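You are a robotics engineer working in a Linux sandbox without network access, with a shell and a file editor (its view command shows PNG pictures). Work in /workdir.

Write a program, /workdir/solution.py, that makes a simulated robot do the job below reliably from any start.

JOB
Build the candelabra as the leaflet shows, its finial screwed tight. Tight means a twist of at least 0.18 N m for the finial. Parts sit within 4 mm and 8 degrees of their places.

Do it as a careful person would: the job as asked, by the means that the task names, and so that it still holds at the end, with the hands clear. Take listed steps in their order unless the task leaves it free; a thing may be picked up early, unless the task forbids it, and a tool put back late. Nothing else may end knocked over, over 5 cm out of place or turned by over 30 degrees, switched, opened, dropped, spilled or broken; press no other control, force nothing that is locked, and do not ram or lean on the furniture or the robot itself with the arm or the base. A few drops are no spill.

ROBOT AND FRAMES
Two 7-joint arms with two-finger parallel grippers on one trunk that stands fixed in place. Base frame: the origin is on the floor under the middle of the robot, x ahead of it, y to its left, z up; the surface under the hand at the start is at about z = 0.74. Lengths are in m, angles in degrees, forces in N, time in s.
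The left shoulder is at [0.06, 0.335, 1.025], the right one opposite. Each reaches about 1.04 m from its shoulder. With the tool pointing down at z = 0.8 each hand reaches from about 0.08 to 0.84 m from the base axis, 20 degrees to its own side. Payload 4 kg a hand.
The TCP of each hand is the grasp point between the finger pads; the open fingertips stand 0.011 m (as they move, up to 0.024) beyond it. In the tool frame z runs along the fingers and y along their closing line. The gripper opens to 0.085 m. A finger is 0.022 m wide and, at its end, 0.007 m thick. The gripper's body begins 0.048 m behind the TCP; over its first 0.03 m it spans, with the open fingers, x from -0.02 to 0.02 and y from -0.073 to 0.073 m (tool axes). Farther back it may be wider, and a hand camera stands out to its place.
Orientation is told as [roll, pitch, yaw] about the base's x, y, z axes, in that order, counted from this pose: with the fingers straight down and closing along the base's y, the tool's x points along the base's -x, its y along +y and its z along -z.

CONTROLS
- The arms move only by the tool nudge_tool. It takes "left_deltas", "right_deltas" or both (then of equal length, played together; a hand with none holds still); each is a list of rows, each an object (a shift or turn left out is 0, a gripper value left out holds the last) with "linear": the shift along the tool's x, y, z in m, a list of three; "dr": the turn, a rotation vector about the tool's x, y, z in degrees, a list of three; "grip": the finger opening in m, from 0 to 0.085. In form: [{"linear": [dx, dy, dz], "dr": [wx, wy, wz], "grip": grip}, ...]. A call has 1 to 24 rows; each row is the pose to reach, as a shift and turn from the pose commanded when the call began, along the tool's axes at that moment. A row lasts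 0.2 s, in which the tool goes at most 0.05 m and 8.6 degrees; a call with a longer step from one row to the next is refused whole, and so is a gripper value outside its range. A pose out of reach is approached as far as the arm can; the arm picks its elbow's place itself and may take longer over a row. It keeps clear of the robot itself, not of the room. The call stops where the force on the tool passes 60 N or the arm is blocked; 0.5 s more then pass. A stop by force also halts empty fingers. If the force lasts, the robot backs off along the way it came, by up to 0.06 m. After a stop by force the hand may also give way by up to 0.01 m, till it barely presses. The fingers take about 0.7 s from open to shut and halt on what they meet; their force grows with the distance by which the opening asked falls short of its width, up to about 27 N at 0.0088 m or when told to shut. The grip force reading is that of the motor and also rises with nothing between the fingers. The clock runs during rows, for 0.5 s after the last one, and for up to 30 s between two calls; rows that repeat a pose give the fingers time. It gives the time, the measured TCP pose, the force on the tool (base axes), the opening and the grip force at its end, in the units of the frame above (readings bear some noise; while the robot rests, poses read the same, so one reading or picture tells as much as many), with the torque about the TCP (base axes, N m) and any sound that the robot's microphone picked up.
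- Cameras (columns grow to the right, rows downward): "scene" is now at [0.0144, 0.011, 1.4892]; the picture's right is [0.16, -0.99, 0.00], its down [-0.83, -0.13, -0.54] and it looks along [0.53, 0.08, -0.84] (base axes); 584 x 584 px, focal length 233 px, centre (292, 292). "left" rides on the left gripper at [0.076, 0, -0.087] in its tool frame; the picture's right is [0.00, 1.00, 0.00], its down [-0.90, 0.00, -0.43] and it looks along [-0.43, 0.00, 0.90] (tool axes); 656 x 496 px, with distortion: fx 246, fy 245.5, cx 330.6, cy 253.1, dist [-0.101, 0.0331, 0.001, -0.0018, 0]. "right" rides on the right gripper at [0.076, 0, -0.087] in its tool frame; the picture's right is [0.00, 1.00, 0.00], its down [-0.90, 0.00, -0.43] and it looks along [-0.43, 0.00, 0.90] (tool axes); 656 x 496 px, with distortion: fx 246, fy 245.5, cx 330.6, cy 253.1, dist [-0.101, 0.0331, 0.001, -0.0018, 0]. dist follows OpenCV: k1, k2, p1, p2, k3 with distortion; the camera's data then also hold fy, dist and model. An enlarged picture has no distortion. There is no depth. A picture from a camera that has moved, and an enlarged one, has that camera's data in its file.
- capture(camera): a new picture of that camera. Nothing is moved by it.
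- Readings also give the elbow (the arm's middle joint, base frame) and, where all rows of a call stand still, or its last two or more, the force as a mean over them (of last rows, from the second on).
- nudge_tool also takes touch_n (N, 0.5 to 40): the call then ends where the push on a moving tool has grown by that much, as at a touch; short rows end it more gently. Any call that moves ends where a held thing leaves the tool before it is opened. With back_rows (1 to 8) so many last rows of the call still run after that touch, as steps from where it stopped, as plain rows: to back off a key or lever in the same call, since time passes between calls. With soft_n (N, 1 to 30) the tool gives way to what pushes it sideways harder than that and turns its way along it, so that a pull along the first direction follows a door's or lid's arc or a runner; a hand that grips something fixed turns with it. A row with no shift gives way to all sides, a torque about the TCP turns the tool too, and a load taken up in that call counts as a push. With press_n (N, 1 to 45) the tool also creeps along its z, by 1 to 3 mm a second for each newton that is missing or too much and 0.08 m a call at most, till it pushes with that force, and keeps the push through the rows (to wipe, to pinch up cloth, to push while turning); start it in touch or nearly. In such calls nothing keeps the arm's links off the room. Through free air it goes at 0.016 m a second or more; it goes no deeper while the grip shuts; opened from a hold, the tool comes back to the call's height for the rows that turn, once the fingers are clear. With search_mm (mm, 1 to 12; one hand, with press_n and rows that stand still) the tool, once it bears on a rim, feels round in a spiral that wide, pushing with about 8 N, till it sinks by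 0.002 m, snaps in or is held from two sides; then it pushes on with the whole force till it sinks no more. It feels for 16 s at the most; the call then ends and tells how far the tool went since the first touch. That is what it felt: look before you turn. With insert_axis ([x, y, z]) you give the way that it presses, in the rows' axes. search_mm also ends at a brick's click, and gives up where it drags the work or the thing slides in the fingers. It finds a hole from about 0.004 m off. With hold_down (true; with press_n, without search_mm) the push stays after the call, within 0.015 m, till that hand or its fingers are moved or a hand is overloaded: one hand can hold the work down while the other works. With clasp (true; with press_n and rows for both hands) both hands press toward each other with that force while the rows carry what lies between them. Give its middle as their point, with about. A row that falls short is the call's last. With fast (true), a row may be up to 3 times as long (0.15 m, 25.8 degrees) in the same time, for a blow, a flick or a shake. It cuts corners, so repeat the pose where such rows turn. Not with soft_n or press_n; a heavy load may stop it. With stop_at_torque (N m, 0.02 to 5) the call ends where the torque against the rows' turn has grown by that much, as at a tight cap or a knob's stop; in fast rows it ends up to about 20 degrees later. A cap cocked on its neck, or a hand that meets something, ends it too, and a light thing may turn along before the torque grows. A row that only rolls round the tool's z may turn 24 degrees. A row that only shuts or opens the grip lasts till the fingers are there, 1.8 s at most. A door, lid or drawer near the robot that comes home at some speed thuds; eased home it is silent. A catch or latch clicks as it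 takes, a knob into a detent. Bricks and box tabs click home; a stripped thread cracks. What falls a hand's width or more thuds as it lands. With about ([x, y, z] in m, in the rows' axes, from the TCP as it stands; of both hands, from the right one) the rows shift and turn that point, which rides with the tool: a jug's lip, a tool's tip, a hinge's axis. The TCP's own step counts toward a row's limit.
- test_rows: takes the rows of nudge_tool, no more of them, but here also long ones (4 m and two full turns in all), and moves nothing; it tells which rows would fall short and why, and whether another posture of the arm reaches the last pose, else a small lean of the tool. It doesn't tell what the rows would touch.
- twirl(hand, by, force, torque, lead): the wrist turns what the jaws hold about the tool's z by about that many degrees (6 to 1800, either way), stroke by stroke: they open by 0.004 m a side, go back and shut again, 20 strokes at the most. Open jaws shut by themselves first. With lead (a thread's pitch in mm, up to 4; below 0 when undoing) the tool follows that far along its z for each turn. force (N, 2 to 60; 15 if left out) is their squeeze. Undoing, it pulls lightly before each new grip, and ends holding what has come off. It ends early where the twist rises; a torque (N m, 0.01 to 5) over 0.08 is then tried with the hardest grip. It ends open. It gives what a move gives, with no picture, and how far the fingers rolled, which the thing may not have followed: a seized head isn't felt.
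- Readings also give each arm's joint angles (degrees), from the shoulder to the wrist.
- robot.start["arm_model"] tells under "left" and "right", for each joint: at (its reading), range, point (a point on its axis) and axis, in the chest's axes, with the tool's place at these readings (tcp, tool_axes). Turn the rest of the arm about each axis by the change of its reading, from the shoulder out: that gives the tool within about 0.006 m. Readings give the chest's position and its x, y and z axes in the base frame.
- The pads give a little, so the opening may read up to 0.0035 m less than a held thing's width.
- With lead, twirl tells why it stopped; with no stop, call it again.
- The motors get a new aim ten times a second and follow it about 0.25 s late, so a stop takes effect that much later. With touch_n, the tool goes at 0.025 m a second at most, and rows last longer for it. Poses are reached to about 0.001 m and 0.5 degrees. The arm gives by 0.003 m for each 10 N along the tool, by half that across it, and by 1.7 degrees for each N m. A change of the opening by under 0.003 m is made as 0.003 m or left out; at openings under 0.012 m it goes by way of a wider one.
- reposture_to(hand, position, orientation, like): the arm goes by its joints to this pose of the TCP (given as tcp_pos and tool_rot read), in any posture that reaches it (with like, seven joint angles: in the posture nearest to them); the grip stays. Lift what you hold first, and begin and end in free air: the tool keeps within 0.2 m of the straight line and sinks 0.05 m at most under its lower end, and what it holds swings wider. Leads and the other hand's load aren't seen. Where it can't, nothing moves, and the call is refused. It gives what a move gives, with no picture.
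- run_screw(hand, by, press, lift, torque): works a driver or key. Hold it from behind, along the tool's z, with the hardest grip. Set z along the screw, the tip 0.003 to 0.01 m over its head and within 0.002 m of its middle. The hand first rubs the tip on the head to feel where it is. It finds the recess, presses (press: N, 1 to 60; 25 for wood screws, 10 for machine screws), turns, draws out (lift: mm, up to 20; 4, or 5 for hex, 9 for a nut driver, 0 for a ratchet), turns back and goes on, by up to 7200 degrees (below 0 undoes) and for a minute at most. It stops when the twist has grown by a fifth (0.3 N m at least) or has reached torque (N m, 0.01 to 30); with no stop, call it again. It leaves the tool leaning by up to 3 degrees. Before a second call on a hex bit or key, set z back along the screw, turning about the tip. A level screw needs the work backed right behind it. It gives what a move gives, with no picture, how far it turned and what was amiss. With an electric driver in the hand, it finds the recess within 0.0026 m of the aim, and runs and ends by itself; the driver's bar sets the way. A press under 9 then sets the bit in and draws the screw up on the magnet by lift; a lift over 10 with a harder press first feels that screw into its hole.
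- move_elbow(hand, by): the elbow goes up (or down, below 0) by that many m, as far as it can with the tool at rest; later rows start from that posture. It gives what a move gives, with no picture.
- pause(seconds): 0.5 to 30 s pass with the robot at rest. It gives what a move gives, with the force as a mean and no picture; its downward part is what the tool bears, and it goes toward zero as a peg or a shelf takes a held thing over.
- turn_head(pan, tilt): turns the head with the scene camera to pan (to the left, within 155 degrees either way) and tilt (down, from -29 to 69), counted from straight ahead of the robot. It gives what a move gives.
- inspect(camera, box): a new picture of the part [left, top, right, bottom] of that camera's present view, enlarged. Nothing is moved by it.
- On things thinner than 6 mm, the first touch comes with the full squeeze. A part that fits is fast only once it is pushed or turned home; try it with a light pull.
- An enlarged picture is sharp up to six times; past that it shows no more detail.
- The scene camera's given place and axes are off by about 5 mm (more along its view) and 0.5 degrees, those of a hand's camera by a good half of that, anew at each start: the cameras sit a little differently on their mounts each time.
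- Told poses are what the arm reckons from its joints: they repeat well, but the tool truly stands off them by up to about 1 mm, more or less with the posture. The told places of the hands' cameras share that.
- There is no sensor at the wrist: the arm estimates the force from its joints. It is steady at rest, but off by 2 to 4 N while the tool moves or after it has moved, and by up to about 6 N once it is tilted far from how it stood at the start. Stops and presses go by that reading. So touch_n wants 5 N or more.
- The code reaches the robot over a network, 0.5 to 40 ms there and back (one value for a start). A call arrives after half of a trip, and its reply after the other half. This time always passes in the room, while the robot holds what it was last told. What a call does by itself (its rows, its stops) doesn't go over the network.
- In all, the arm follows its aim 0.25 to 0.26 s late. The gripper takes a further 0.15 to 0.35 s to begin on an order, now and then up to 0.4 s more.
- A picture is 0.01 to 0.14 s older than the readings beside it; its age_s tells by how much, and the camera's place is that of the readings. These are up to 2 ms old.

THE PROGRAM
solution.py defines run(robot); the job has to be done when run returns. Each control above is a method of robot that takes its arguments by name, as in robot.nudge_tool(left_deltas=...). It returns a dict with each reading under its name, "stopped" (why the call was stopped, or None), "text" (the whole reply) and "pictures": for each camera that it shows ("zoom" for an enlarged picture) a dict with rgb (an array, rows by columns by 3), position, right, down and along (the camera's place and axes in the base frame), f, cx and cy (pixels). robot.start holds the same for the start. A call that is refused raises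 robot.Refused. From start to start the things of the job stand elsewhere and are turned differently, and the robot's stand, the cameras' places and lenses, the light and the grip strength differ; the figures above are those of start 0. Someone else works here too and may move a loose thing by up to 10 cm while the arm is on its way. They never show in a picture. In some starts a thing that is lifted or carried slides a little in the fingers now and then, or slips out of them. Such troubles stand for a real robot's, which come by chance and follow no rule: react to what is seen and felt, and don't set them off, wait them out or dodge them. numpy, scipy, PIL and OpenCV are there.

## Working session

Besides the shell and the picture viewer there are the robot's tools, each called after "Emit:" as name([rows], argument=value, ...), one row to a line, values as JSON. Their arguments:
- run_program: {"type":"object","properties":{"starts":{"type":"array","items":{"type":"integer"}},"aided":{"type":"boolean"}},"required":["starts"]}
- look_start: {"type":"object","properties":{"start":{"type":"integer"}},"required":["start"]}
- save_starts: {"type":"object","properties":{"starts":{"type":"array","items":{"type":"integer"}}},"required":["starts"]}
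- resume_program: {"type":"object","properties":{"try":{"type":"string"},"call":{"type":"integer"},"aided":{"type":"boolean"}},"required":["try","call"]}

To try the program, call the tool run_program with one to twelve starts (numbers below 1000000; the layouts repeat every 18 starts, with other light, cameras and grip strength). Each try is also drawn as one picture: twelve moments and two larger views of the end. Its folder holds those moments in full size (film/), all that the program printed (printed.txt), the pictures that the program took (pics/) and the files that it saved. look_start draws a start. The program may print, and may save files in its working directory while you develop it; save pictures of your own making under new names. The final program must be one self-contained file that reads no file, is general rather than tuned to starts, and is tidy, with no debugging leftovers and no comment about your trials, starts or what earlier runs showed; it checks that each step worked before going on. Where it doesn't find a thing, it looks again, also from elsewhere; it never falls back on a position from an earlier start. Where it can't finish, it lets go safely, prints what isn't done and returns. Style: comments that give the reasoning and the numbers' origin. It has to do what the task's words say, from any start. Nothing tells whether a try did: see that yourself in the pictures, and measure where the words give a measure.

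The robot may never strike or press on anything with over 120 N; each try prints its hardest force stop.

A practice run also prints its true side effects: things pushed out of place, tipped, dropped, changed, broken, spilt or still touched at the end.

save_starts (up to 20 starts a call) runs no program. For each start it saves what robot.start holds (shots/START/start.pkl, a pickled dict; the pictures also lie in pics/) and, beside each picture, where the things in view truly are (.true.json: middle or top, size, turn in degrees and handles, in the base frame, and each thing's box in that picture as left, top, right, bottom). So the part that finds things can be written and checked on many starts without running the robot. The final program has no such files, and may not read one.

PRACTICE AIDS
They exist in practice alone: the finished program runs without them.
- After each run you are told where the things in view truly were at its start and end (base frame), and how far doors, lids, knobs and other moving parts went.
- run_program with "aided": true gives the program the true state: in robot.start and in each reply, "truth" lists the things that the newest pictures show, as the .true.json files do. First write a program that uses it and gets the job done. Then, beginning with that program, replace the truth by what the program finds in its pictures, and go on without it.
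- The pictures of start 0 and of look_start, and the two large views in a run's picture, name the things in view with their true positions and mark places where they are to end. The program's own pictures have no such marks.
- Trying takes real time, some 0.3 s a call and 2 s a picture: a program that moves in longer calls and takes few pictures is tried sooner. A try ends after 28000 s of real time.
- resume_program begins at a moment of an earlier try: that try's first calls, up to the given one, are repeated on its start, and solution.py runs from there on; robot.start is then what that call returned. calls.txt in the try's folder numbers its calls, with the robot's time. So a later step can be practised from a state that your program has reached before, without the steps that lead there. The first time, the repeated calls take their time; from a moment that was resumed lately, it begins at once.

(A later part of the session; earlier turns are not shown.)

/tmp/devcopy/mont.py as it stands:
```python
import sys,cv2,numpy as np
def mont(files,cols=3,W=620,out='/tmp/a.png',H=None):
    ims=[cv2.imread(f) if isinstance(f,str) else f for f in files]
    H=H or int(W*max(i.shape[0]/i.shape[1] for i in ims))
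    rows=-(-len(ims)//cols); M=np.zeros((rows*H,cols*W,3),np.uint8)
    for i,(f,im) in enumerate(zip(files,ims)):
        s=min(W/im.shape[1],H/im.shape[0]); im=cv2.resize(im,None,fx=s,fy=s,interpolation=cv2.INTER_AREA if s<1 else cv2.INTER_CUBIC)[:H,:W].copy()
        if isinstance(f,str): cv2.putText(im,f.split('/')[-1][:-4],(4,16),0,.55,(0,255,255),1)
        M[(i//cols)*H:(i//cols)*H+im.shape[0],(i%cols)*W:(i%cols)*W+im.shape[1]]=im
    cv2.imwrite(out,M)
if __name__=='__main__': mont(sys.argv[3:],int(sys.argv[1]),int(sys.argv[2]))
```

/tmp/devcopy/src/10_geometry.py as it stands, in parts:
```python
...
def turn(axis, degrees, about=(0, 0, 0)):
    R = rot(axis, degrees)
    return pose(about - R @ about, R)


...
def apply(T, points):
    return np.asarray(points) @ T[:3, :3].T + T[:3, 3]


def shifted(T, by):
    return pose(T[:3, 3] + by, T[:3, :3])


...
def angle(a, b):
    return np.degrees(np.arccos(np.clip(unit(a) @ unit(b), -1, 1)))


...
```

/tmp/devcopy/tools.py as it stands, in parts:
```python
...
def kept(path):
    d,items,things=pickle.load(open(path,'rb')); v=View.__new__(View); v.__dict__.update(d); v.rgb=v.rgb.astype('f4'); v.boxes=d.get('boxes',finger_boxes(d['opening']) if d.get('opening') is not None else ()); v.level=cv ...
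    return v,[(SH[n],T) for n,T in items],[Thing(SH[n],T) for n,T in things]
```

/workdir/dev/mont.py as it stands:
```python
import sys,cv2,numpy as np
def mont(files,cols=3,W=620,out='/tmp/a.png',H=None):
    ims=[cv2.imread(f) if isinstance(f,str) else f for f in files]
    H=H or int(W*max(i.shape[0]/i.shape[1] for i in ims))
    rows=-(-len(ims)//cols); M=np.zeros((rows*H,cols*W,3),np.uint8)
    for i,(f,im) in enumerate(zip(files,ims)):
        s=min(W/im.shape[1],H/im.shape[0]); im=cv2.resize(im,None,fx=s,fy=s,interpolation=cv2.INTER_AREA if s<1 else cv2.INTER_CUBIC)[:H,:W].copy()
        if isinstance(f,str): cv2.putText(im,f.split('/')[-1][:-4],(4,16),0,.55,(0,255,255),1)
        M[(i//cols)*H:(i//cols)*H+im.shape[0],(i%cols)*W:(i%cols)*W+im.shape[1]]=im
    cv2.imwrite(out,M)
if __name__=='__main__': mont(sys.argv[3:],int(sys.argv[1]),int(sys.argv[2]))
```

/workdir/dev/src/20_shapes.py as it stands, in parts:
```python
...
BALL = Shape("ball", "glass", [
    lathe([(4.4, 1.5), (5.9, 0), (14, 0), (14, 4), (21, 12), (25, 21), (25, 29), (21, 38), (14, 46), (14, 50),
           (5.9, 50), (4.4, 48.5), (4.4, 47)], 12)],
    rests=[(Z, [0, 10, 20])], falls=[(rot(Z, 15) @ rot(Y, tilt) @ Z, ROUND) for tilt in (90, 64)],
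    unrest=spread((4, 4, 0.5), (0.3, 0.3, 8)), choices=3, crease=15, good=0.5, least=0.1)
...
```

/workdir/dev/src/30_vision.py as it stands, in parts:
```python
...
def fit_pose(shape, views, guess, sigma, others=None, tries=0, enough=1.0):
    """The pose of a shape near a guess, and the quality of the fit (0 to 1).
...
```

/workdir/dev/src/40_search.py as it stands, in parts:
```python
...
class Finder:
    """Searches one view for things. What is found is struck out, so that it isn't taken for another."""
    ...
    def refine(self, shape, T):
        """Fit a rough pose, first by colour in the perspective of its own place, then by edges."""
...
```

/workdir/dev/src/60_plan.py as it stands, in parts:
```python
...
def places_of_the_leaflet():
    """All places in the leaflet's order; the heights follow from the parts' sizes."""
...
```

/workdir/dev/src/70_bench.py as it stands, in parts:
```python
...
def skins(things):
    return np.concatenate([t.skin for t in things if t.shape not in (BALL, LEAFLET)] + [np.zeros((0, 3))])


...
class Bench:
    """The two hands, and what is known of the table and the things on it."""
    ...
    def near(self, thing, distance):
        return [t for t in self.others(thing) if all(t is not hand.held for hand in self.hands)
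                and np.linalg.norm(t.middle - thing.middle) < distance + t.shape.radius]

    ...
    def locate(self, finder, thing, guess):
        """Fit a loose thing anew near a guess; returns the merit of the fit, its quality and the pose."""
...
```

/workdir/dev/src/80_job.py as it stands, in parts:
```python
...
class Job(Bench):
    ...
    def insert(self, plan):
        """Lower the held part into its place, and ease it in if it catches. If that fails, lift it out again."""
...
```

```bash
cd /workdir/dev/src; sed -n 321,620p 80_job.py; cat 95_dev.py
```

```text
        hub = self.places[2].part
        arms = [p.offset for p in self.places if p.shape is ARM and p.part]
        best = 0, None
        for degrees in sorted(range(-180, 180, 4), key=abs) if arms else ():
            def moved(x):
                return shifted(hub.T, (x[0], x[1], 0)) @ turn(Z, degrees + x[2])

            x, quality = fit(ARM, [v for v in views for _ in arms],
                             lambda x: [inverse(v.T) @ moved(x) @ arm for v in views for arm in arms], np.array([MM, MM, 3]))
            best = max(best, (quality, moved(x)), key=lambda f: f[0])
            if quality > 0.45:
                break
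        log("  turn", round(best[0], 2), arms and round(apart(best[1], hub.T)[1], 1))
        if best[0] < 0.3:
            return self.measure(views[0], hub, QUARTER)
        move = best[1] @ inverse(hub.T)
        for thing in self.built[1:]:
            thing.T = move @ thing.T

    def insert(self, plan):
        """Lower the held part into its place, and ease it in if it catches. If that fails, lift it out again."""
        hand, thing, place = plan.hand, plan.thing, plan.place
        goal = self.nearest_turn(thing, place.T)
        up = goal[:3, 2]
        # The finial comes to rest on the start of the thread, 7.5 mm above its seat.
        home = 7.5 * MM if thing.shape is FINIAL else 0
        mouth = place.entry - home - 6 * MM  # higher than this, the part hasn't entered

        def height():
            self.check_hold(hand)
            return (thing.T - goal)[2, 3] - home

        self.lower(hand, goal, place.entry)
        caught = height() > 8 * MM
        for radius in (0, 1.5 * MM, 2.5 * MM, 0):
            before = height()
            if before < 1 * MM:
                break
            # Rocking about its axis frees a peg that has wedged; circling finds a hole from its rim.
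            circling = radius * (before > mouth)
            swings = [shifted(turn(up, 2 * np.sin(k * np.pi / 3), thing.T[:3, 3]) @ hand.tool, circling * along(30 * k))
                      for k in range(1, 13 if circling else 6)]
            hand.press(swings + [hand.tool] * 2, -up, 6)
            log("  ROCKED", radius, np.round((thing.T - goal)[:3, 3] * 1e3, 1))
            if 1 * MM < height() < mouth:
                # 9 N is about half of what tips the candelabra when it bears on a cup.
                hand.press([hand.tool] * int(np.clip(height() / MM, 6, 24)), -up, 9)
                log("  PRESSED", np.round((thing.T - goal)[:3, 3] * 1e3, 1))
        out = shifted(hand.tool, up * (mouth + 0.021 - height()))
        entered = height() < 2.5 * MM and np.hypot(*(thing.T - goal)[:2, 3]) < 4 * MM
        if entered and caught and thing.shape is ARM:  # it may have swivelled in the fingers instead of going in
            entered = self.in_hand(hand, hand.look(thing.cloud)) and height() < 8 * MM
            log("  after rocking", round(height() * 1e3, 1))
        if not entered:
            thing.setbacks += 1
            log("  SETBACK")
            return hand.move([out], 0.008)
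        place.part = thing
        if thing.shape is FINIAL:
            self.turns = 0
            return self.screw(hand)
        self.let_go(hand, plan.release)
        self.confirm(hand.look(cube(thing.middle, 0.7 * thing.shape.radius)), place)

    def twirl(self, hand, by, torque):
        """Returns how far the fingers rolled before the twist stopped them, or None if it didn't."""
        reply = hand.call("twirl", hand=hand.side, by=by, force=20, torque=torque, lead=1.25)
        log("TWIRL", torque, reply.get("fingers rolled"), reply["stopped"], np.round(hand.tool[:3, 3], 4))
        rolled, why = abs(reply.get("fingers rolled", 0)), reply["stopped"]
        self.turns += rolled / 360
        if why and "torque" not in why:
            raise Trouble(f"the twirling was stopped: {why}")
        return rolled if why else None

    def screw(self, hand):
        """Twirl the finial down its six turns of 1.25 mm, and tighten it.

        The twist that the arm reckons is off by up to 0.15 N m, so a stop at 0.3 counts as the seat
        only if it comes again at once. A weak grip slips before that twist; it has given all it can
        after a seventh turn. Then a stroke toward 0.45 adds a margin, and the 0.18 asked for must stop the next.
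        """
        hub, finial = self.places[2].part, self.places[3]
        hand.held = None
        for _ in range(8):
            rolled = self.twirl(hand, 1800, 0.3)
            if self.turns > 7 or (rolled is not None and rolled < 45):
                self.twirl(hand, 90, 0.45)
                if self.twirl(hand, 90, 0.18) is not None:
                    self.tight = True
                    break
        self.let_go(hand, 0.044)
        view = hand.look(cube(finial.part.middle, 0.045))
        self.measure(view, hub, QUARTER)  # the finial may have dragged it round
        self.confirm(view, finial)
        if not self.tight:
            raise Trouble("the finial isn't tight")

    def screw_again(self):
        """Bring the open fingers down round a finial that stands on the rod, and screw on."""
        finial = self.places[3].part
        hand = min(self.hands, key=lambda hand: self.twirl_strain(hand, finial.middle))
        self.travel(hand, hand.hover(hand.compose(finial.middle + 0.013 * Z, -Z, 0)), 0.044)
        self.measure(hand.look(cube(finial.middle, 0.045)), self.places[2].part)
        grip = hand.compose(np.r_[self.foot.middle[:2], finial.T[2, 3] + 0.043], -Z, 0)
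        hand.move([backed(grip, 0.04), grip], 0.005, touch_n=8)
        self.screw(hand)

    # -------- checking what is built

    def sighting(self, views, place):
        """The pose at which pictures show a place's part, or None, and whether it is seated."""
        shape = place.shape
        others = skins([t for t in self.built if t is not place.part])
        goal = self.nearest_turn(place.part, place.T) if place.part else place.T
        spin = 15 if shape in (BALL, FINIAL, HUB) else 2
        T, quality = fit_pose(shape, views, goal, spread((2.5, 2.5, 1.5), (1.5, 1.5, spin)), others=others, tries=16,
                              enough=shape.good)
        for height in place.entry * np.array([0.5, 1]) if quality < 0.7 * shape.good else ():
            perched = fit_pose(shape, views, shifted(goal, Z * height), spread(4, (8, 8, spin)), others=others, tries=10,
                               enough=shape.good)
            if perched[1] - 0.1 > quality:  # a freer fit always finds a little more
                T, quality = perched[0], perched[1] - 0.1
        off = apply(T, shape.centre) - apply(goal, shape.centre)
        log("  seated", shape.name, np.round(off * 1e3, 1), round(angle(T[:3, 2], goal[:3, 2]), 1), "q", round(quality, 2), "" if place.part else "(empty)")
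        keep(views[0], [(shape, T)], "seated_" + shape.name, others)
        if quality < 0.7 * shape.good:  # at an empty place, chance edges give up to half of a good fit
            return None, False
        # A seated arm droops by 1.3 mm. A part can't be beside its seat and as low, so the height tells most.
        seated = off[2] < (2 if shape is ARM else 3) * MM and np.linalg.norm(off) < 7 * MM and angle(T[:3, 2], goal[:3, 2]) < 7
        return (goal if seated and shape is not ARM else T), seated

    def confirm(self, view, place):
        """Check a part that has just gone in. It stays on the record till an audit says otherwise."""
        T, seated = self.sighting([view], place)
        if not seated:
            raise Trouble(f"the {place.shape.name} isn't seen sitting in its place")
        place.part.T = T

    def record(self, place, T, seated):
        """Note what was seen at a place. A part that is there but askew counts as loose, and is returned in a list."""
        thing, place.part = place.part or Thing(place.shape, T), None
        self.things = self.others(thing)
        if place.shape is FINIAL and not seated:
            self.tight = False
        if T is None:
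            return []
        threaded = place.shape is FINIAL and angle(T[:3, 2], Z) < 7 and np.hypot(*(T - place.T)[:2, 3]) < 3 * MM
        thing.T, place.part = T, thing if seated or threaded else None
        self.things.append(thing)
        return [] if place.part else [thing]

    def look_down(self, point, half, distance, slant, rolls):
        """Views of a point from above and from several sides."""
        hand, views = self.nearer_hand(point), []
        for roll in rolls:
            self.travel(hand, self.viewpoint(hand, point, distance, roll, (slant, 0)), FULL)
            views.append(hand.look(cube(point, half)))
        return views

    def audit(self):
        """Look the candelabra over and bring the record up to date. Returns the parts that sit on it askew."""
        views = self.look_down(self.foot.T[:3, 3] + 0.17 * Z, (0.11, 0.11, 0.08), 0.27, 0.17, (-50, 50))
        self.measure(views[0], self.foot)
        if self.places[2].part:
            self.measure_turn(views)
        askew = []
        for place in self.places[:0:-1]:
            # What bears a seated part is seated itself.
            if place.part and not any(p.part for p in self.places if p.base is place or p is place.cover):
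                T, seated = self.sighting(views, place)
                if not seated:  # nothing comes off the record on one look
                    middle = apply(place.T, place.shape.centre)
                    T, seated = self.sighting(self.look_down(middle, place.shape.radius, 0.2, 0.4, (80, -80)), place)
                askew += self.record(place, T, seated)
        for place in self.places[1:]:  # a part that slipped from the fingers may have dropped into its place
            if not place.part and place.shape is self.wanted() and not askew:
                askew += self.record(place, *self.sighting(views, place))
        return askew

    # -------- the course of the work

    def prepare(self):
        for hand in self.hands:
            hand.untangle()
        self.survey()
        self.sweep()
        if FOOT in self.missing():
            raise Trouble("the foot isn't to be found")
        self.places[0].part = self.foot or self.loose(FOOT)[0]
        feet = [self.calibrate(hand) for hand in self.hands[::-1]]
        self.head_error = (np.mean(feet, axis=0) - self.foot.T[:3, 3]) * (1, 1, 0)
        for thing in self.things:
            thing.T = shifted(thing.T, self.head_error)
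        self.foot.T = pose(np.mean(feet, axis=0))
        self.table = self.table + self.head_error[:2].astype(np.float32)
        self.ready = True

    def wanted(self):
        """The shape that has to be handled next, if any."""
        if len(self.built) == 1 and min(self.twirl_strain(hand, self.foot.middle) for hand in self.hands) > 0.9:
            return FOOT
        return next((p.shape for p in self.places if not p.part or (p.shape is FINIAL and not self.tight)), None)

    def advance(self):
        """Take one part one stage further."""
        shape = self.wanted()
        for hand in self.hands:
            hand.untangle()
        if hand := self.holder:
            thing = hand.held
            plan = (thing.shape is shape and thing.setbacks < 3 and self.plan_in(thing)) or self.plan_aside(thing)
            if not plan:
                raise Trouble(f"the {thing.shape.name} can't be put anywhere")
            return self.deliver(plan)
        if self.places[3].part and not self.tight:
            return self.screw_again()
        for thing, planner in self.choices(shape):
            if plan := planner(thing):
                return (self.shift_foot if thing is self.foot else self.take)(self.grasp(plan, planner))
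        doubtful = [thing for thing in self.loose(shape) if not thing.examined]
        if not doubtful:
            raise Trouble(f"no {shape.name} is to be found" if shape in self.missing() else f"no {shape.name} can be taken")
        for thing in doubtful:  # from afar it may only have seemed hemmed in
            hand = self.nearer_hand(thing.middle)
            self.travel(hand, self.viewpoint(hand, thing.middle, 0.22, slant=(0.4, 0)), FULL)
            self.close_look(hand, thing)

    def draw_back(self, hand):
        """Get a hand, and what it still holds, out from between the things."""
        if hand.held:
            hand.set_fingers(0)
            if hand.opening < 4 * MM:  # the part has fallen out
                hand.held = None
        room = Room(self.others(hand.held))
        if hand.held:
            hand.move([shifted(hand.tool, room.rise(hand.held))], 0.008)
        if room.clearance(hand, hand.tool, hand.opening) < 0.02:
            hand.move([backed(hand.tool, 0.05)], 0.01)
        hand.untangle()

    def recover(self):
        """Bring the hands clear, and find out anew where everything is."""
        for hand in self.hands:
            with contextlib.suppress(Trouble):  # as far as it gets; the next move plans from there
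                self.draw_back(hand)
        view = self.head_view()
        self.find_fixtures(view)
        unseen = self.find_parts(view, self.audit())
        if (hand := self.holder) and (plan := self.plan_aside(hand.held)):
            self.deliver(plan)
        if not self.holder:
            self.sweep([thing.middle for thing in unseen])

    def leave(self, hand):
        """Set down what a hand still holds, on a free spot or else straight below, and park the hand."""
        with contextlib.suppress(Trouble):
            if hand.held and (plan := self.plan_aside(hand.held)):
                self.deliver(plan)
        with contextlib.suppress(Trouble):
            if hand.held:
                drop = hand.held.cloud[:, 2].min() - TABLE + 2 * MM
                hand.play(steps([hand.tool, shifted(hand.tool, -drop * Z)], 3 * MM, 8), touch_n=6)
                self.let_go(hand, min(hand.opening + 0.012, FULL))
            self.travel(hand, hand.park)

    def build(self):
        """Work on until a last look finds all built, or until fifteen steps in a row have added nothing."""
        best = idle = 0
        troubled = done = False
        while idle < 15 and not done:
            if self.ready and not troubled and not self.holder: checkpoint(self)
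            try:
                if not self.ready:
                    self.prepare()
                elif troubled:
                    self.recover()
                troubled = False
                if self.wanted():
                    self.advance()
                else:
                    self.audit()
                    done = not self.wanted()
            except Trouble as trouble:
                print("Looking again:", trouble)
                log("TROUBLE", trouble)
                troubled = True
                self.troubles += 1
            idle += 1
            if len(self.built) > best:
                best, idle, self.troubles = len(self.built), 0, 0
        for hand in sorted(self.hands, key=lambda hand: hand is not self.holder):
            self.leave(hand)
        undone = [f"place the {p.shape.name}" for p in self.places if not p.part] + ["tighten the finial"] * (not self.tight)
        print("Not done: " + ", ".join(undone or ["the last check"]) + "." if not done else "The candelabra is built.")


def run(robot):
    Job(robot).build()


import time, pickle, traceback
LOG = open("log.txt", "w")
KEPT = [0]
CLOCK = [None]
def log(*a):
    print(f"[{CLOCK[0].hands[0].readings['time'] if CLOCK[0] else 0:.0f} {time.process_time():.0f}]", *a, file=LOG, flush=True)
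def keep(view, items, name, others=None):
    if name == "before": return
    KEPT[0] += 1
    im = view.rgb[:, :, ::-1]; im = np.clip(im * max(1, 110 / im.mean()), 0, 255).astype("u1").copy()
    for shape, T in items:
        C = inverse(view.T) @ T
        i, n, o = contour(shape, C, None if others is None else apply(inverse(view.T), others)); s = apply(C, shape.points[i]); k = view.shows(s)
        for p, oo in zip(view.project(s)[k], o[k]): cv2.circle(im, (int(p[0] * 8), int(p[1] * 8)), 6, (0, 255, 0) if oo else (255, 255, 0), -1, cv2.LINE_AA, 3)
    cv2.imwrite(f"k{KEPT[0]:03d}_{name}.jpg", im)
    d = dict(view.__dict__); d.pop("level"); d["rgb"] = view.rgb.astype("f2")
    pickle.dump((d, [(s.name, T) for s, T in items], [(t.shape.name, t.T) for t in CLOCK[0].things]), open(f"k{KEPT[0]:03d}_{name}.pkl", "wb"))
    log("    kept", KEPT[0], name)
def keep_pair(views, guess, T, hand):
    truth = min((t for t in TRUTH[0] if "candle arm" in t["name"]), key=lambda t: np.linalg.norm(t["centre"] - apply(T, ARM.centre)), default=None)
    keep(views[0], [(ARM, T), (ARM, guess)], "pairA"); keep(views[1], [(ARM, T)], "pairB")
    if truth:
        pickle.dump((truth, hand.grip.fine), open(f"k{KEPT[0]:03d}_truth.pkl", "wb"))
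        log("    truth", np.round((apply(T, ARM.centre) - truth["centre"]) * 1e3, 1), round(angle(T[:3, 2], Z), 1), truth["tilt"])
TRUTH = [[]]
def posture_text(hand):
    T = hand.tool
    return f"q {hand.readings[hand.side + '_joint angles']} roll {hand.roll(T):.0f} elbow off {np.round(hand.readings[hand.side + '_elbow'] - hand.links(T[:3, 3], T[:3, 2])[1], 2)}"
_init = Bench.__init__
def _hooked(self, robot):
    _init(self, robot); CLOCK[0] = self
Bench.__init__ = _hooked
class Counter:
    def __init__(s, r): s.r, s.n, s.start, s.Refused = r, 0, r.start, r.Refused
    def __getattr__(s, name):
        def f(**k):
            s.n += 1
            r = getattr(s.r, name)(**k)
            if name == "inspect" and r.get("truth"): TRUTH[0] = r["truth"] + (TRUTH[0] if k["camera"] == "scene" else [])
            return r
        return f
def checkpoint(job):
    n = job.robot.n
    st = dict(things=[(t.shape.name, t.T) for t in job.things], places=[job.things.index(p.part) if p.part else None for p in job.places],
              table=job.table, head=job.head_error, corr=[h.correction for h in job.hands], readings={k: v for k, v in job.hands[0].readings.items() if k.startswith(("left", "right", "time"))}, n=n)
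    pickle.dump(st, open(f"state{n}.pkl", "wb")); log("CHECKPOINT", n)
STATE = None
#STATE
if STATE:
    def _prepare(job):
        import base64
        st = pickle.loads(base64.b64decode(STATE)); S = {s.name: s for s in KIT}
        job.things = [Thing(S[n], T) for n, T in st["things"]]
        for p, i in zip(job.places, st["places"]): p.part = None if i is None else job.things[i]
        if job.places[2].part:
            job.foot.T = pose(np.r_[job.foot.T[:2, 3], TABLE]); H = job.places[2].part; H.T = pose(np.r_[H.T[:2, 3], .85], rot(Z, heading(H.T[:3, 0])))
        job.tight = bool(job.places[3].part); job.ready = True
        job.table, job.head_error = st["table"], st["head"]
        job.head = View.__new__(View); job.head.T = shifted(camera_pose(job.lens), job.head_error)
        for h, c in zip(job.hands, st["corr"]): h.correction = c
    Job.prepare = _prepare
_run = run
def run(robot):
    robot = Counter(robot)
    if STATE:
        import base64
        st = pickle.loads(base64.b64decode(STATE)); robot.start = dict(robot.start, **st["readings"]); robot.n = st["n"]
    try: _run(robot)
    except Exception:
        log(traceback.format_exc()); print(traceback.format_exc()[-400:])
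DROP = {}
#DROP
if DROP:
    RNG = [None]
    _nudge, _travel, _head_view = Hand.nudge, Bench.travel, Bench.head_view
    def _t(job, hand, goal, grip=None):
        if RNG[0] is None: RNG[0] = np.random.default_rng(int(abs(hand.tool[0, 3]) * 1e4) + DROP.get("seed", 0))
        hand.drop = bool(hand.held) and apart(hand.tool, goal)[0] > 0.05 and RNG[0].random() < DROP.get(hand.held.shape.name, 0) * 0.6 ** getattr(hand, "drops", {}).get((hand.held.shape.name, len(job.built)), 0)
        return _travel(job, hand, goal, grip)
    def _n(hand, rows, **o):
        if getattr(hand, "drop", False) and hand.held and len(rows) > 2:
            hand.drop = False; k = int(RNG[0].integers(0, max(1, min(len(rows) - 2, DROP.get(hand.held.shape.name + "_k", 14)))))
            hand.drops = getattr(hand, "drops", {}); key = (hand.held.shape.name, len(CLOCK[0].built)); hand.drops[key] = hand.drops.get(key, 0) + 1
            rows = rows[:k + 4]; rows[k]["grip"] = min(hand.opening + 0.025, FULL)
            _nudge(hand, rows)
            log("DROP", hand.held.shape.name, "from", np.round(hand.held.middle, 3), "tilt", round(hand.held.tilt)); RNG.append(hand.held.shape.name)
            hand.call("pause", seconds=1)
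            _nudge(hand, [{"grip": 0.0}])
            return "the held thing left the tool"
        return _nudge(hand, rows, **o)
    def _h(job):
        view = _head_view(job)
        if len(RNG) > 1:
            name = RNG.pop(); t = job.robot.r.capture(camera="scene").get("truth", []); job.robot.n += 1
            log("LANDED", name, [(x["centre"], x["tilt"]) for x in t if {"arm": "candle arm", "candle": "taper"}.get(name, name) in x["name"] and (x["tilt"] > 3 or x["centre"][2] < 0.88)])
        return view
    Hand.nudge, Bench.travel, Bench.head_view = _n, _t, _h
```

```bash
cd /workdir; cat dev/tools.py dev/ed.py dev/lg.sh; ls runs | tail -20; grep -n "locate ball" runs/036_start5/log.txt | head -20
```

```text
import glob,os,sys,pickle,json,time,numpy as np,cv2
HERE=os.path.dirname(os.path.abspath(__file__))
def source(upto='99'): return ''.join(open(f).read() for f in sorted(glob.glob(HERE+'/src/*.py')) if os.path.basename(f)[:2]<=upto)
def log(*a): print(*a)
def keep(*a): pass
def checkpoint(*a): pass
def keep_pair(*a): pass
def posture_text(h): return ""
exec(compile(source('90'),'src','exec'))
from mont import mont
def load(run): return pickle.load(open(f'{HERE}/../runs/{run}/pics.pkl','rb'))
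def overlay(view,items,scale=1,im=None,others=None):
    if im is None:
        im=view.rgb[:,:,::-1]; im=np.clip(im*max(1,110/im.mean()),0,255).astype('u1'); im=cv2.resize(im,None,fx=scale,fy=scale,interpolation=cv2.INTER_CUBIC)
    for shape,T in items:
        C=inverse(view.T)@T
        i,n,o=contour(shape,C,None if others is None else apply(inverse(view.T),others)); s=apply(C,shape.points[i]); k=view.shows(s)
        for p,oo in zip((view.project(s)[k]+.5)*scale-.5,o[k]): cv2.circle(im,(int(p[0]*8),int(p[1]*8)),6,(0,255,0) if oo else (255,255,0),-1,cv2.LINE_AA,3)
    return im
def show(T,shape=None):
    p=T[:3,3] if shape is None else apply(T,shape.centre)
    return f'{np.round(p*1000,1)} yaw {heading(T[:3,0]):.1f} tilt {angle(T[:3,2],Z):.1f}'
SH={s.name:s for s in KIT}
def kept(path):
    d,items,things=pickle.load(open(path,'rb')); v=View.__new__(View); v.__dict__.update(d); v.rgb=v.rgb.astype('f4'); v.boxes=d.get('boxes',finger_boxes(d['opening']) if d.get('opening') is not None else ()); v.level=cv2.GaussianBlur(v.rgb,(0,0),3)+8
    return v,[(SH[n],T) for n,T in items],[Thing(SH[n],T) for n,T in things]
def sub(f,a,b):
    p='/workdir/dev/src/'+f; s=open(p).read(); assert s.count(a)>=1,(f,a); open(p,'w').write(s.replace(a,b))
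def cut(f,a,b,new):
    p='/workdir/dev/src/'+f; s=open(p).read(); i=s.index(a); j=s.index(b,i+1) if b else len(s); open(p,'w').write(s[:i]+new+s[j:])
#!/bin/sh
# lg.sh RUN : condensed log
grep -v -E "kept|CHECKPOINT|  above" /workdir/runs/$1/log.txt | sed -E 's/ q \[[^]]*\]//; s/ elbow off.*//; s/ +/ /g; s/the force on the tool changed by/touch/; s/\[ /[/g; s/^\[([0-9]+) [0-9]+\]/\1/' | cut -c1-${2:-150}
031_start48
031_start49
031_start50
031_start51
031_start52
031_start53
032_start50
033_start50
034_start2
034_start3
034_start50
034_start7
035_start2
035_start3
035_start50
035_start7
036_start10
036_start11
036_start5
036_start6
25:[100 31]   locate ball [-2.5 -5.8  0.2] at [0.3752 0.5222 0.7655] tilt 0.2 q 0.56 merit 0.24
50:[162 62]   locate ball [-3.2 -6.8 -0.3] at [0.4553 0.5052 0.7648] tilt 104.3 q 0.31 merit 0.11
```

```bash
cd /workdir; grep -h "locate ball" runs/03[01]_start*/log.txt runs/02[89]_start*/log.txt | awk '{print $(NF-4), $(NF-2), $NF}' | sort -k2 -n | tr '\n' ';'; echo; ls runs/*/k*look_ball.pkl | wc -l
```

```text
16.4 0.25 0.15;16.4 0.31 0.11;0.2 0.39 0.2;0.2 0.46 0.25;0.2 0.46 0.26;0.2 0.48 0.27;0.0 0.51 0.17;0.2 0.51 0.17;0.1 0.53 0.2;0.5 0.53 0.22;0.2 0.54 0.32;0.3 0.54 0.23;0.3 0.54 0.32;0.1 0.56 0.3;0.1 0.58 0.21;0.4 0.6 0.27;0.2 0.61 0.25;0.1 0.62 0.34;0.1 0.63 0.27;
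99grep: runs/02[89]_start*/log.txt: No such file or directory
```

```bash
cd /workdir; cat > /tmp/lb.py <<'E'
import sys; sys.path.insert(0,'/workdir/dev')
import tools
from tools import *
files=sorted(glob.glob('/workdir/runs/*/k*look_ball.pkl'))[int(sys.argv[1])::2]
tools.log=lambda *a:None
for f in files:
    try: v,items,things=kept(f)
    except Exception as e: continue
    if not hasattr(v,'tool'): continue
    b=Bench.__new__(Bench); b.things=things; b.hands=[]; b.places=places_of_the_leaflet()
    ball=[t for t in things if t.shape is BALL][0]
    F=Finder(v); t=time.time()
    T=F.refine(BALL,ball.T)[0]
    T1,q1=fit_pose(BALL,[v],T,BALL.unrest,others=skins(b.near(ball,.1)),tries=6,enough=BALL.good)
    m,q,T2=b.locate(F,ball,ball.T)
    print(f.split('runs/')[1][:-14], 'prior',round(ball.tilt), 'up q %.2f'%q1, np.round((T1-ball.T)[:2,3]*1e3,1),'-> q %.2f m %.2f tilt %.0f z %.1f'%(q,m,angle(T2[:3,2],Z),apply(T2,BALL.centre)[2]*1e3), '%.0fs'%(time.time()-t),flush=True)
E
(OMP_NUM_THREADS=1 python3 /tmp/lb.py 0 > /tmp/lb0.txt 2>&1 & OMP_NUM_THREADS=1 python3 /tmp/lb.py 1 > /tmp/lb1.txt 2>&1; wait); cat /tmp/lb0.txt /tmp/lb1.txt | sort | awk '{ if ($6<0.47 || $(NF-3)>2) print }'; cat /tmp/lb?.txt | wc -l
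```

```text
018_start21/k010 prior 0 up q 0.12 [-24.4   5.8] -> q 0.12 m 0.00 tilt 0 z 765.3 5s
020_start25/k010 prior 0 up q 0.01 [-10.6   1.9] -> q 0.01 m 0.00 tilt 0 z 765.2 5s
020_start30/k012 prior 0 up q 0.44 [-0.5 -1.5] -> q 0.44 m 0.25 tilt 0 z 765.1 4s
021_start35/k010 prior 0 up q 0.37 [ 3.6 -2.7] -> q 0.37 m 0.18 tilt 0 z 765.2 3s
023_start35/k010 prior 0 up q 0.38 [ 2.9 -3.1] -> q 0.38 m 0.18 tilt 0 z 765.1 3s
030_start41/k010 prior 0 up q 0.23 [ 2.9 -0.5] -> q 0.32 m 0.16 tilt 88 z 764.8 4s
031_start47/k010 prior 0 up q 0.39 [0.9 1.5] -> q 0.39 m 0.20 tilt 0 z 765.0 4s
031_start48/k012 prior 0 up q 0.46 [ 1.5 -1.8] -> q 0.46 m 0.25 tilt 0 z 765.3 4s
031_start52/k010 prior 0 up q 0.17 [-4.2  7.8] -> q 0.26 m 0.10 tilt 68 z 764.9 5s
031_start52/k011 prior 16 up q 0.25 [ 2.7 -2. ] -> q 0.32 m 0.18 tilt 91 z 762.8 5s
031_start53/k010 prior 0 up q 0.46 [ 0.6 -0.4] -> q 0.46 m 0.26 tilt 0 z 765.0 3s
034_start2/k014 prior 0 up q 0.22 [-6.9 -2.2] -> q 0.58 m 0.29 tilt 90 z 765.0 4s
034_start2/k015 prior 21 up q 0.29 [-1.  -4.2] -> q 0.37 m 0.21 tilt 84 z 766.2 4s
034_start2/k019 prior 0 up q 0.31 [-3.   1.4] -> q 0.59 m 0.17 tilt 90 z 765.4 4s
034_start2/k024 prior 0 up q 0.28 [ 2.  -1.7] -> q 0.58 m 0.12 tilt 90 z 765.0 3s
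034_start2/k029 prior 0 up q 0.26 [ 2.5 -3.2] -> q 0.54 m 0.17 tilt 90 z 764.9 4s
034_start2/k030 prior 4 up q 0.32 [-5.2 -3.8] -> q 0.55 m 0.16 tilt 90 z 765.1 3s
034_start2/k035 prior 0 up q 0.29 [3.5 0.3] -> q 0.57 m 0.10 tilt 90 z 765.3 5s
034_start2/k040 prior 0 up q 0.22 [3.5 1.8] -> q 0.61 m 0.23 tilt 90 z 764.9 5s
034_start2/k045 prior 0 up q 0.31 [ 1.2 -3. ] -> q 0.55 m 0.19 tilt 90 z 764.7 3s
034_start2/k046 prior 9 up q 0.33 [ 4.6 -1.5] -> q 0.33 m 0.17 tilt 8 z 768.9 4s
034_start2/k051 prior 0 up q 0.26 [5.9 7.6] -> q 0.61 m 0.28 tilt 66 z 765.1 5s
034_start2/k055 prior 0 up q 0.21 [-8.4 -0.8] -> q 0.50 m 0.27 tilt 66 z 765.1 5s
034_start2/k059 prior 0 up q 0.22 [-1.1 -8.3] -> q 0.53 m 0.04 tilt 67 z 763.8 5s
034_start2/k064 prior 0 up q 0.19 [ 3.3 -7.3] -> q 0.47 m 0.02 tilt 67 z 763.9 5s
034_start3/k010 prior 0 up q 0.46 [3.1 1.2] -> q 0.46 m 0.21 tilt 0 z 765.1 6s
034_start7/k014 prior 0 up q 0.24 [8.  5.8] -> q 0.38 m 0.00 tilt 75 z 763.7 5s
034_start7/k044 prior 0 up q 0.46 [1.3 0.6] -> q 0.46 m 0.10 tilt 0 z 765.2 5s
034_start7/k077 prior 0 up q 0.31 [-0.7 -4.7] -> q 0.60 m 0.25 tilt 66 z 764.5 3s
034_start7/k078 prior 0 up q 0.24 [-1.4  3.8] -> q 0.36 m 0.17 tilt 51 z 763.3 5s
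034_start7/k079 prior 5 up q 0.31 [ 0.2 -3.9] -> q 0.59 m 0.26 tilt 66 z 764.8 3s
034_start7/k083 prior 5 up q 0.29 [ 3.7 -0.3] -> q 0.65 m 0.26 tilt 66 z 765.1 5s
034_start7/k084 prior 5 up q 0.33 [-0.9 -1.8] -> q 0.62 m 0.19 tilt 66 z 764.8 3s
035_start3/k010 prior 0 up q 0.46 [2.8 1.1] -> q 0.54 m 0.19 tilt 1 z 764.8 5s
035_start7/k014 prior 67 up q 0.45 [1.  2.3] -> q 0.59 m 0.31 tilt 66 z 764.7 5s
036_start10/k014 prior 101 up q 0.29 [-4.7  3.9] -> q 0.29 m 0.11 tilt 101 z 765.1 5s
036_start10/k015 prior 65 up q 0.40 [-0.7 -0.5] -> q 0.47 m 0.13 tilt 67 z 762.9 4s
036_start5/k014 prior 0 up q 0.21 [-4.9  1.7] -> q 0.43 m 0.13 tilt 1 z 765.9 5s
036_start6/k014 prior 68 up q 0.59 [ 3.9 -1.7] -> q 0.60 m 0.27 tilt 66 z 764.7 2s
036_start6/k019 prior 68 up q 0.47 [0.5 0.1] -> q 0.52 m 0.21 tilt 67 z 764.1 3s
99
```

```bash
cd /workdir; python3 dev/mont.py 2 640 runs/030_start41/k010_look_ball.jpg runs/031_start52/k010_look_ball.jpg runs/031_start52/k011_look_ball.jpg runs/036_start5/k014_look_ball.jpg; grep -A12 "plan ball" runs/031_start52/log.txt | head -24 | cut -c1-170; grep -A8 "plan ball" runs/030_start41/log.txt | head -14| cut -c1-170
```

```text
[88 24] plan ball left tilt 30 30 roll 44 82 open 0.067 0.067 cost 1.15 to [ 0.544 -0.021  0.8  ] True rise 0.008
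[96 26]   locate ball [-1.4 -3.6  1.3] at [0.4943 0.4358 0.7664] tilt 16.4 q 0.31 merit 0.11
[96 26]     kept 10 look_ball
[96 29] plan ball left tilt 26 30 roll -29 -58 open 0.067 0.067 cost 0.97 to [ 0.544 -0.021  0.8  ] True rise 0.008
[106 31]   locate ball [ 3.1 -1.9  0.1] at [0.4974 0.4339 0.7665] tilt 16.4 q 0.25 merit 0.15
[106 32]   locate ball [ 1.4 -2.  -1.6] at [0.4957 0.4338 0.7648] tilt 0.1 q 0.56 merit 0.3
[106 32]     kept 11 look_ball
[106 34] plan ball left tilt 30 30 roll 4 82 open 0.067 0.067 cost 0.95 to [ 0.544 -0.021  0.8  ] True rise 0.008
[117 34]   gripped 0.048 q [-16.5, 59.8, -4.2, 69.7, 1.8, 80.5, -4.1] roll 4 elbow off [-0.    0.01 -0.  ]
[127 34]   in hand ball [-1.3  0.1  1. ] 0.4 q 0.59 [0. 0. 0.]
[127 34]   base foot [-0.4 -0.3 -0. ] 0.0 at [ 0.5437 -0.0217  0.74  ] q 0.77
[127 34]     kept 12 over_foot
[129 34]   above [-0.2 -0.5 92.8]
[136 34]   lowered [ 0.3  0.1 -0.1] None [-0.9, 0.4, 0.8] q [19.3, 45.5, -4.0, 89.5, -39.8, 40.6, -82.0] roll 83 elbow off [0. 0. 0.]
[140 34]   seated ball [ 0.4  0.1 -0.4] 0.1 q 0.83 
[140 34]     kept 13 seated_ball
[140 34] CHECKPOINT 81
[140 37] plan hub left tilt 0 0 roll 82 43 open 0.078 0.078 cost 0.35 to [ 0.544 -0.022  0.85 ] True rise 0.008
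[145 37]   locate hub [-1.1 -2.7 -1.6] at [0.5515 0.1664 0.7517] tilt 0.1 q 0.69 merit 0.55
[145 37]     kept 14 look_hub
[91 26] plan ball left tilt 30 30 roll 29 37 open 0.067 0.067 cost 1.16 to [0.455 0.011 0.8  ] True rise 0.008
[98 27]   locate ball [ 2.8 -1.6  0.3] at [0.3751 0.5227 0.7654] tilt 0.2 q 0.61 merit 0.25
[98 27]     kept 10 look_ball
[98 29] plan ball left tilt 30 30 roll 30 37 open 0.067 0.067 cost 0.84 to [0.455 0.011 0.8  ] True rise 0.008
[106 29]   gripped 0.048 q [-34.8, 47.6, 24.9, 108.1, -47.2, 61.1, -12.8] roll 30 elbow off [ 0.07 -0.06 -0.01]
[113 29]   in hand ball [-0.4 -0.4  0.8] 0.2 q 0.61 [0. 0. 0.]
[113 29]   base foot [ 0.   0.9 -0. ] 0.0 at [0.4553 0.0118 0.74  ] q 0.74
[113 29]     kept 11 over_foot
[115 29]   above [ 0.5 -0.6 91.7]
[122 29]   lowered [-0.   0.1  0.1] None [-0.8, 0.0, 3.6] q [28.0, 55.5, 2.9, 66.1, -21.9, 82.8, -33.4] roll 37 elbow off [-0.01 -0.01  0.  ]
[126 29]   seated ball [ 0.3  0.  -0.1] 0.2 q 0.77 
[126 29]     kept 12 seated_ball
```

View /tmp/a.png

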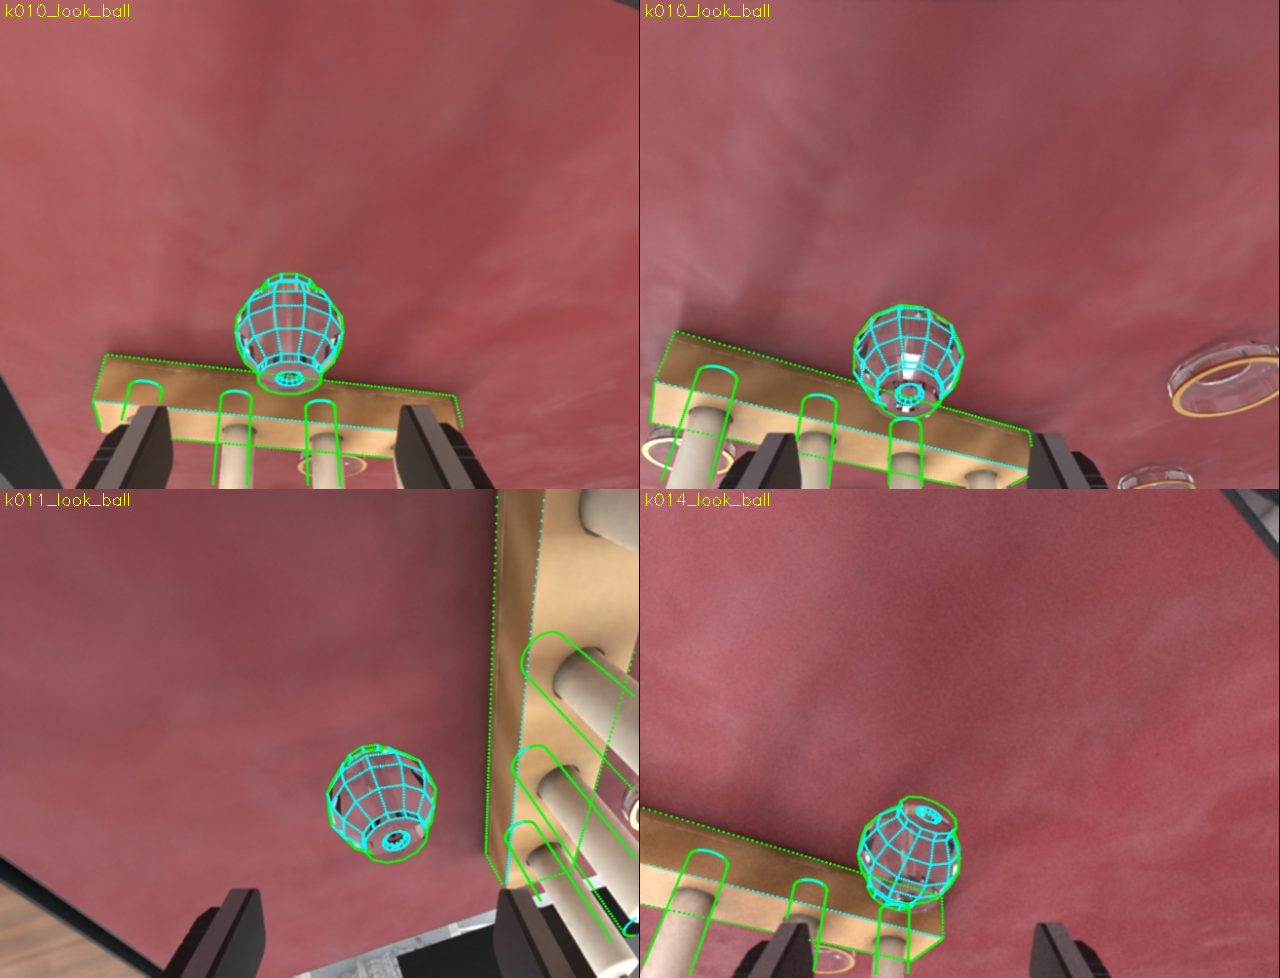

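```bash
cd /workdir; cat > /tmp/lb.py <<'E'
import sys; sys.path.insert(0,'/workdir/dev')
import tools
from tools import *
files=['030_start41/k010','031_start52/k010','036_start5/k014','021_start35/k010','031_start47/k010','020_start30/k012','034_start3/k010','031_start48/k012'][int(sys.argv[1])::2]
tools.log=lambda *a:None
for f in files:
    v,items,things=kept(f'/workdir/runs/{f}_look_ball.pkl')
    b=Bench.__new__(Bench); b.things=things; b.hands=[]; b.places=places_of_the_leaflet()
    ball=[t for t in things if t.shape is BALL][0]
    F=Finder(v); t=time.time()
    T=F.refine(BALL,ball.T)[0]
    others=skins(b.near(ball,.1))
    print(f,'refine',np.round((T-ball.T)[:2,3]*1e3,1))
    rs=[]
    rnd=np.random.default_rng(1)
    for k in range(60):
        g=shifted(T,np.r_[rnd.normal(size=2)*.004,0])@turn(Z,rnd.uniform(0,30))
        T1,q1=fit_pose(BALL,[v],g,BALL.unrest,others=others)
        rs.append((round(q1,2),*np.round((T1-ball.T)[:2,3]*1e3,1)))
    print('   ',[tuple(map(float,r)) for r in sorted(rs)[::-1][:40:4]],'%.0fs'%(time.time()-t))
E
(OMP_NUM_THREADS=1 python3 /tmp/lb.py 0 > /tmp/lb0.txt 2>&1 & OMP_NUM_THREADS=1 python3 /tmp/lb.py 1 > /tmp/lb1.txt 2>&1; wait); cat /tmp/lb0.txt /tmp/lb1.txt
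```

```text
030_start41/k010 refine [1.1 6.1]
    [(0.61, 2.9, -1.7), (0.44, 3.1, -2.0), (0.43, 3.0, -2.0), (0.2, 4.2, 2.8), (0.19, 4.0, 2.7), (0.19, 0.8, 5.0), (0.18, 4.1, 3.9), (0.17, 0.2, 2.2), (0.16, 1.9, 3.4), (0.16, -0.4, 4.4)] 4s
036_start5/k014 refine [-6.9  4. ]
    [(0.44, -3.2, -5.7), (0.23, -5.5, 2.6), (0.21, -5.4, 2.4), (0.2, -3.2, 2.3), (0.2, -6.9, -2.2), (0.19, -3.3, -1.1), (0.19, -8.9, 5.9), (0.18, -3.1, 0.1), (0.18, -6.6, 7.2), (0.18, -9.5, -0.6)] 4s
031_start47/k010 refine [1.  1.6]
    [(0.47, 1.3, 2.2), (0.46, 1.3, 2.1), (0.46, 1.2, 2.1), (0.39, 1.2, 1.8), (0.39, 1.0, 1.1), (0.39, 0.9, 1.6), (0.39, 0.9, 1.5), (0.38, 1.1, 1.8), (0.38, 1.0, 1.3), (0.38, 0.9, 1.4)] 4s
034_start3/k010 refine [3.  1.2]
    [(0.63, 3.2, 1.1), (0.63, 3.1, 1.1), (0.63, 3.1, 1.1), (0.63, 3.1, 1.1), (0.52, 3.0, 1.1), (0.45, 3.0, 1.2), (0.45, 2.6, 1.2), (0.44, 2.6, 1.0), (0.44, 2.5, 1.0), (0.43, 2.5, 1.0)] 5s
031_start52/k010 refine [-6.3  6.9]
    [(0.42, -1.0, -5.1), (0.18, -8.1, 6.3), (0.16, -3.0, 8.6), (0.16, -4.2, 7.9), (0.16, -6.5, -0.0), (0.16, -6.8, 8.2), (0.16, -8.3, 6.3), (0.15, -3.0, 5.6), (0.15, -6.1, 1.5), (0.15, -8.7, 4.6)] 4s
021_start35/k010 refine [ 3.5 -2.8]
    [(0.37, 3.6, -2.7), (0.37, 3.6, -2.8), (0.37, 3.5, -2.7), (0.37, 3.5, -2.7), (0.36, 3.5, -2.7), (0.27, 3.5, -2.5), (0.23, 3.5, -3.0), (0.21, 2.8, -2.3), (0.17, -0.2, -6.0), (0.16, 6.0, -2.6)] 3s
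020_start30/k012 refine [-0.5 -1.5]
    [(0.44, -0.5, -1.4), (0.44, -0.5, -1.5), (0.44, -0.5, -1.5), (0.44, -0.5, -1.5), (0.32, -0.4, -1.6), (0.29, -0.5, -1.6), (0.28, -0.5, -1.5), (0.2, 0.5, -0.0), (0.18, 1.0, -1.5), (0.17, -2.3, -1.1)] 4s
031_start48/k012 refine [ 1.5 -1.9]
    [(0.46, 1.5, -1.8), (0.46, 1.5, -1.8), (0.46, 1.5, -1.8), (0.46, 1.5, -1.8), (0.46, 1.5, -1.8), (0.3, 1.4, -1.9), (0.21, 2.5, -4.4), (0.21, -0.5, -1.5), (0.18, 5.2, 0.1), (0.17, 7.5, -7.5)] 4s
```

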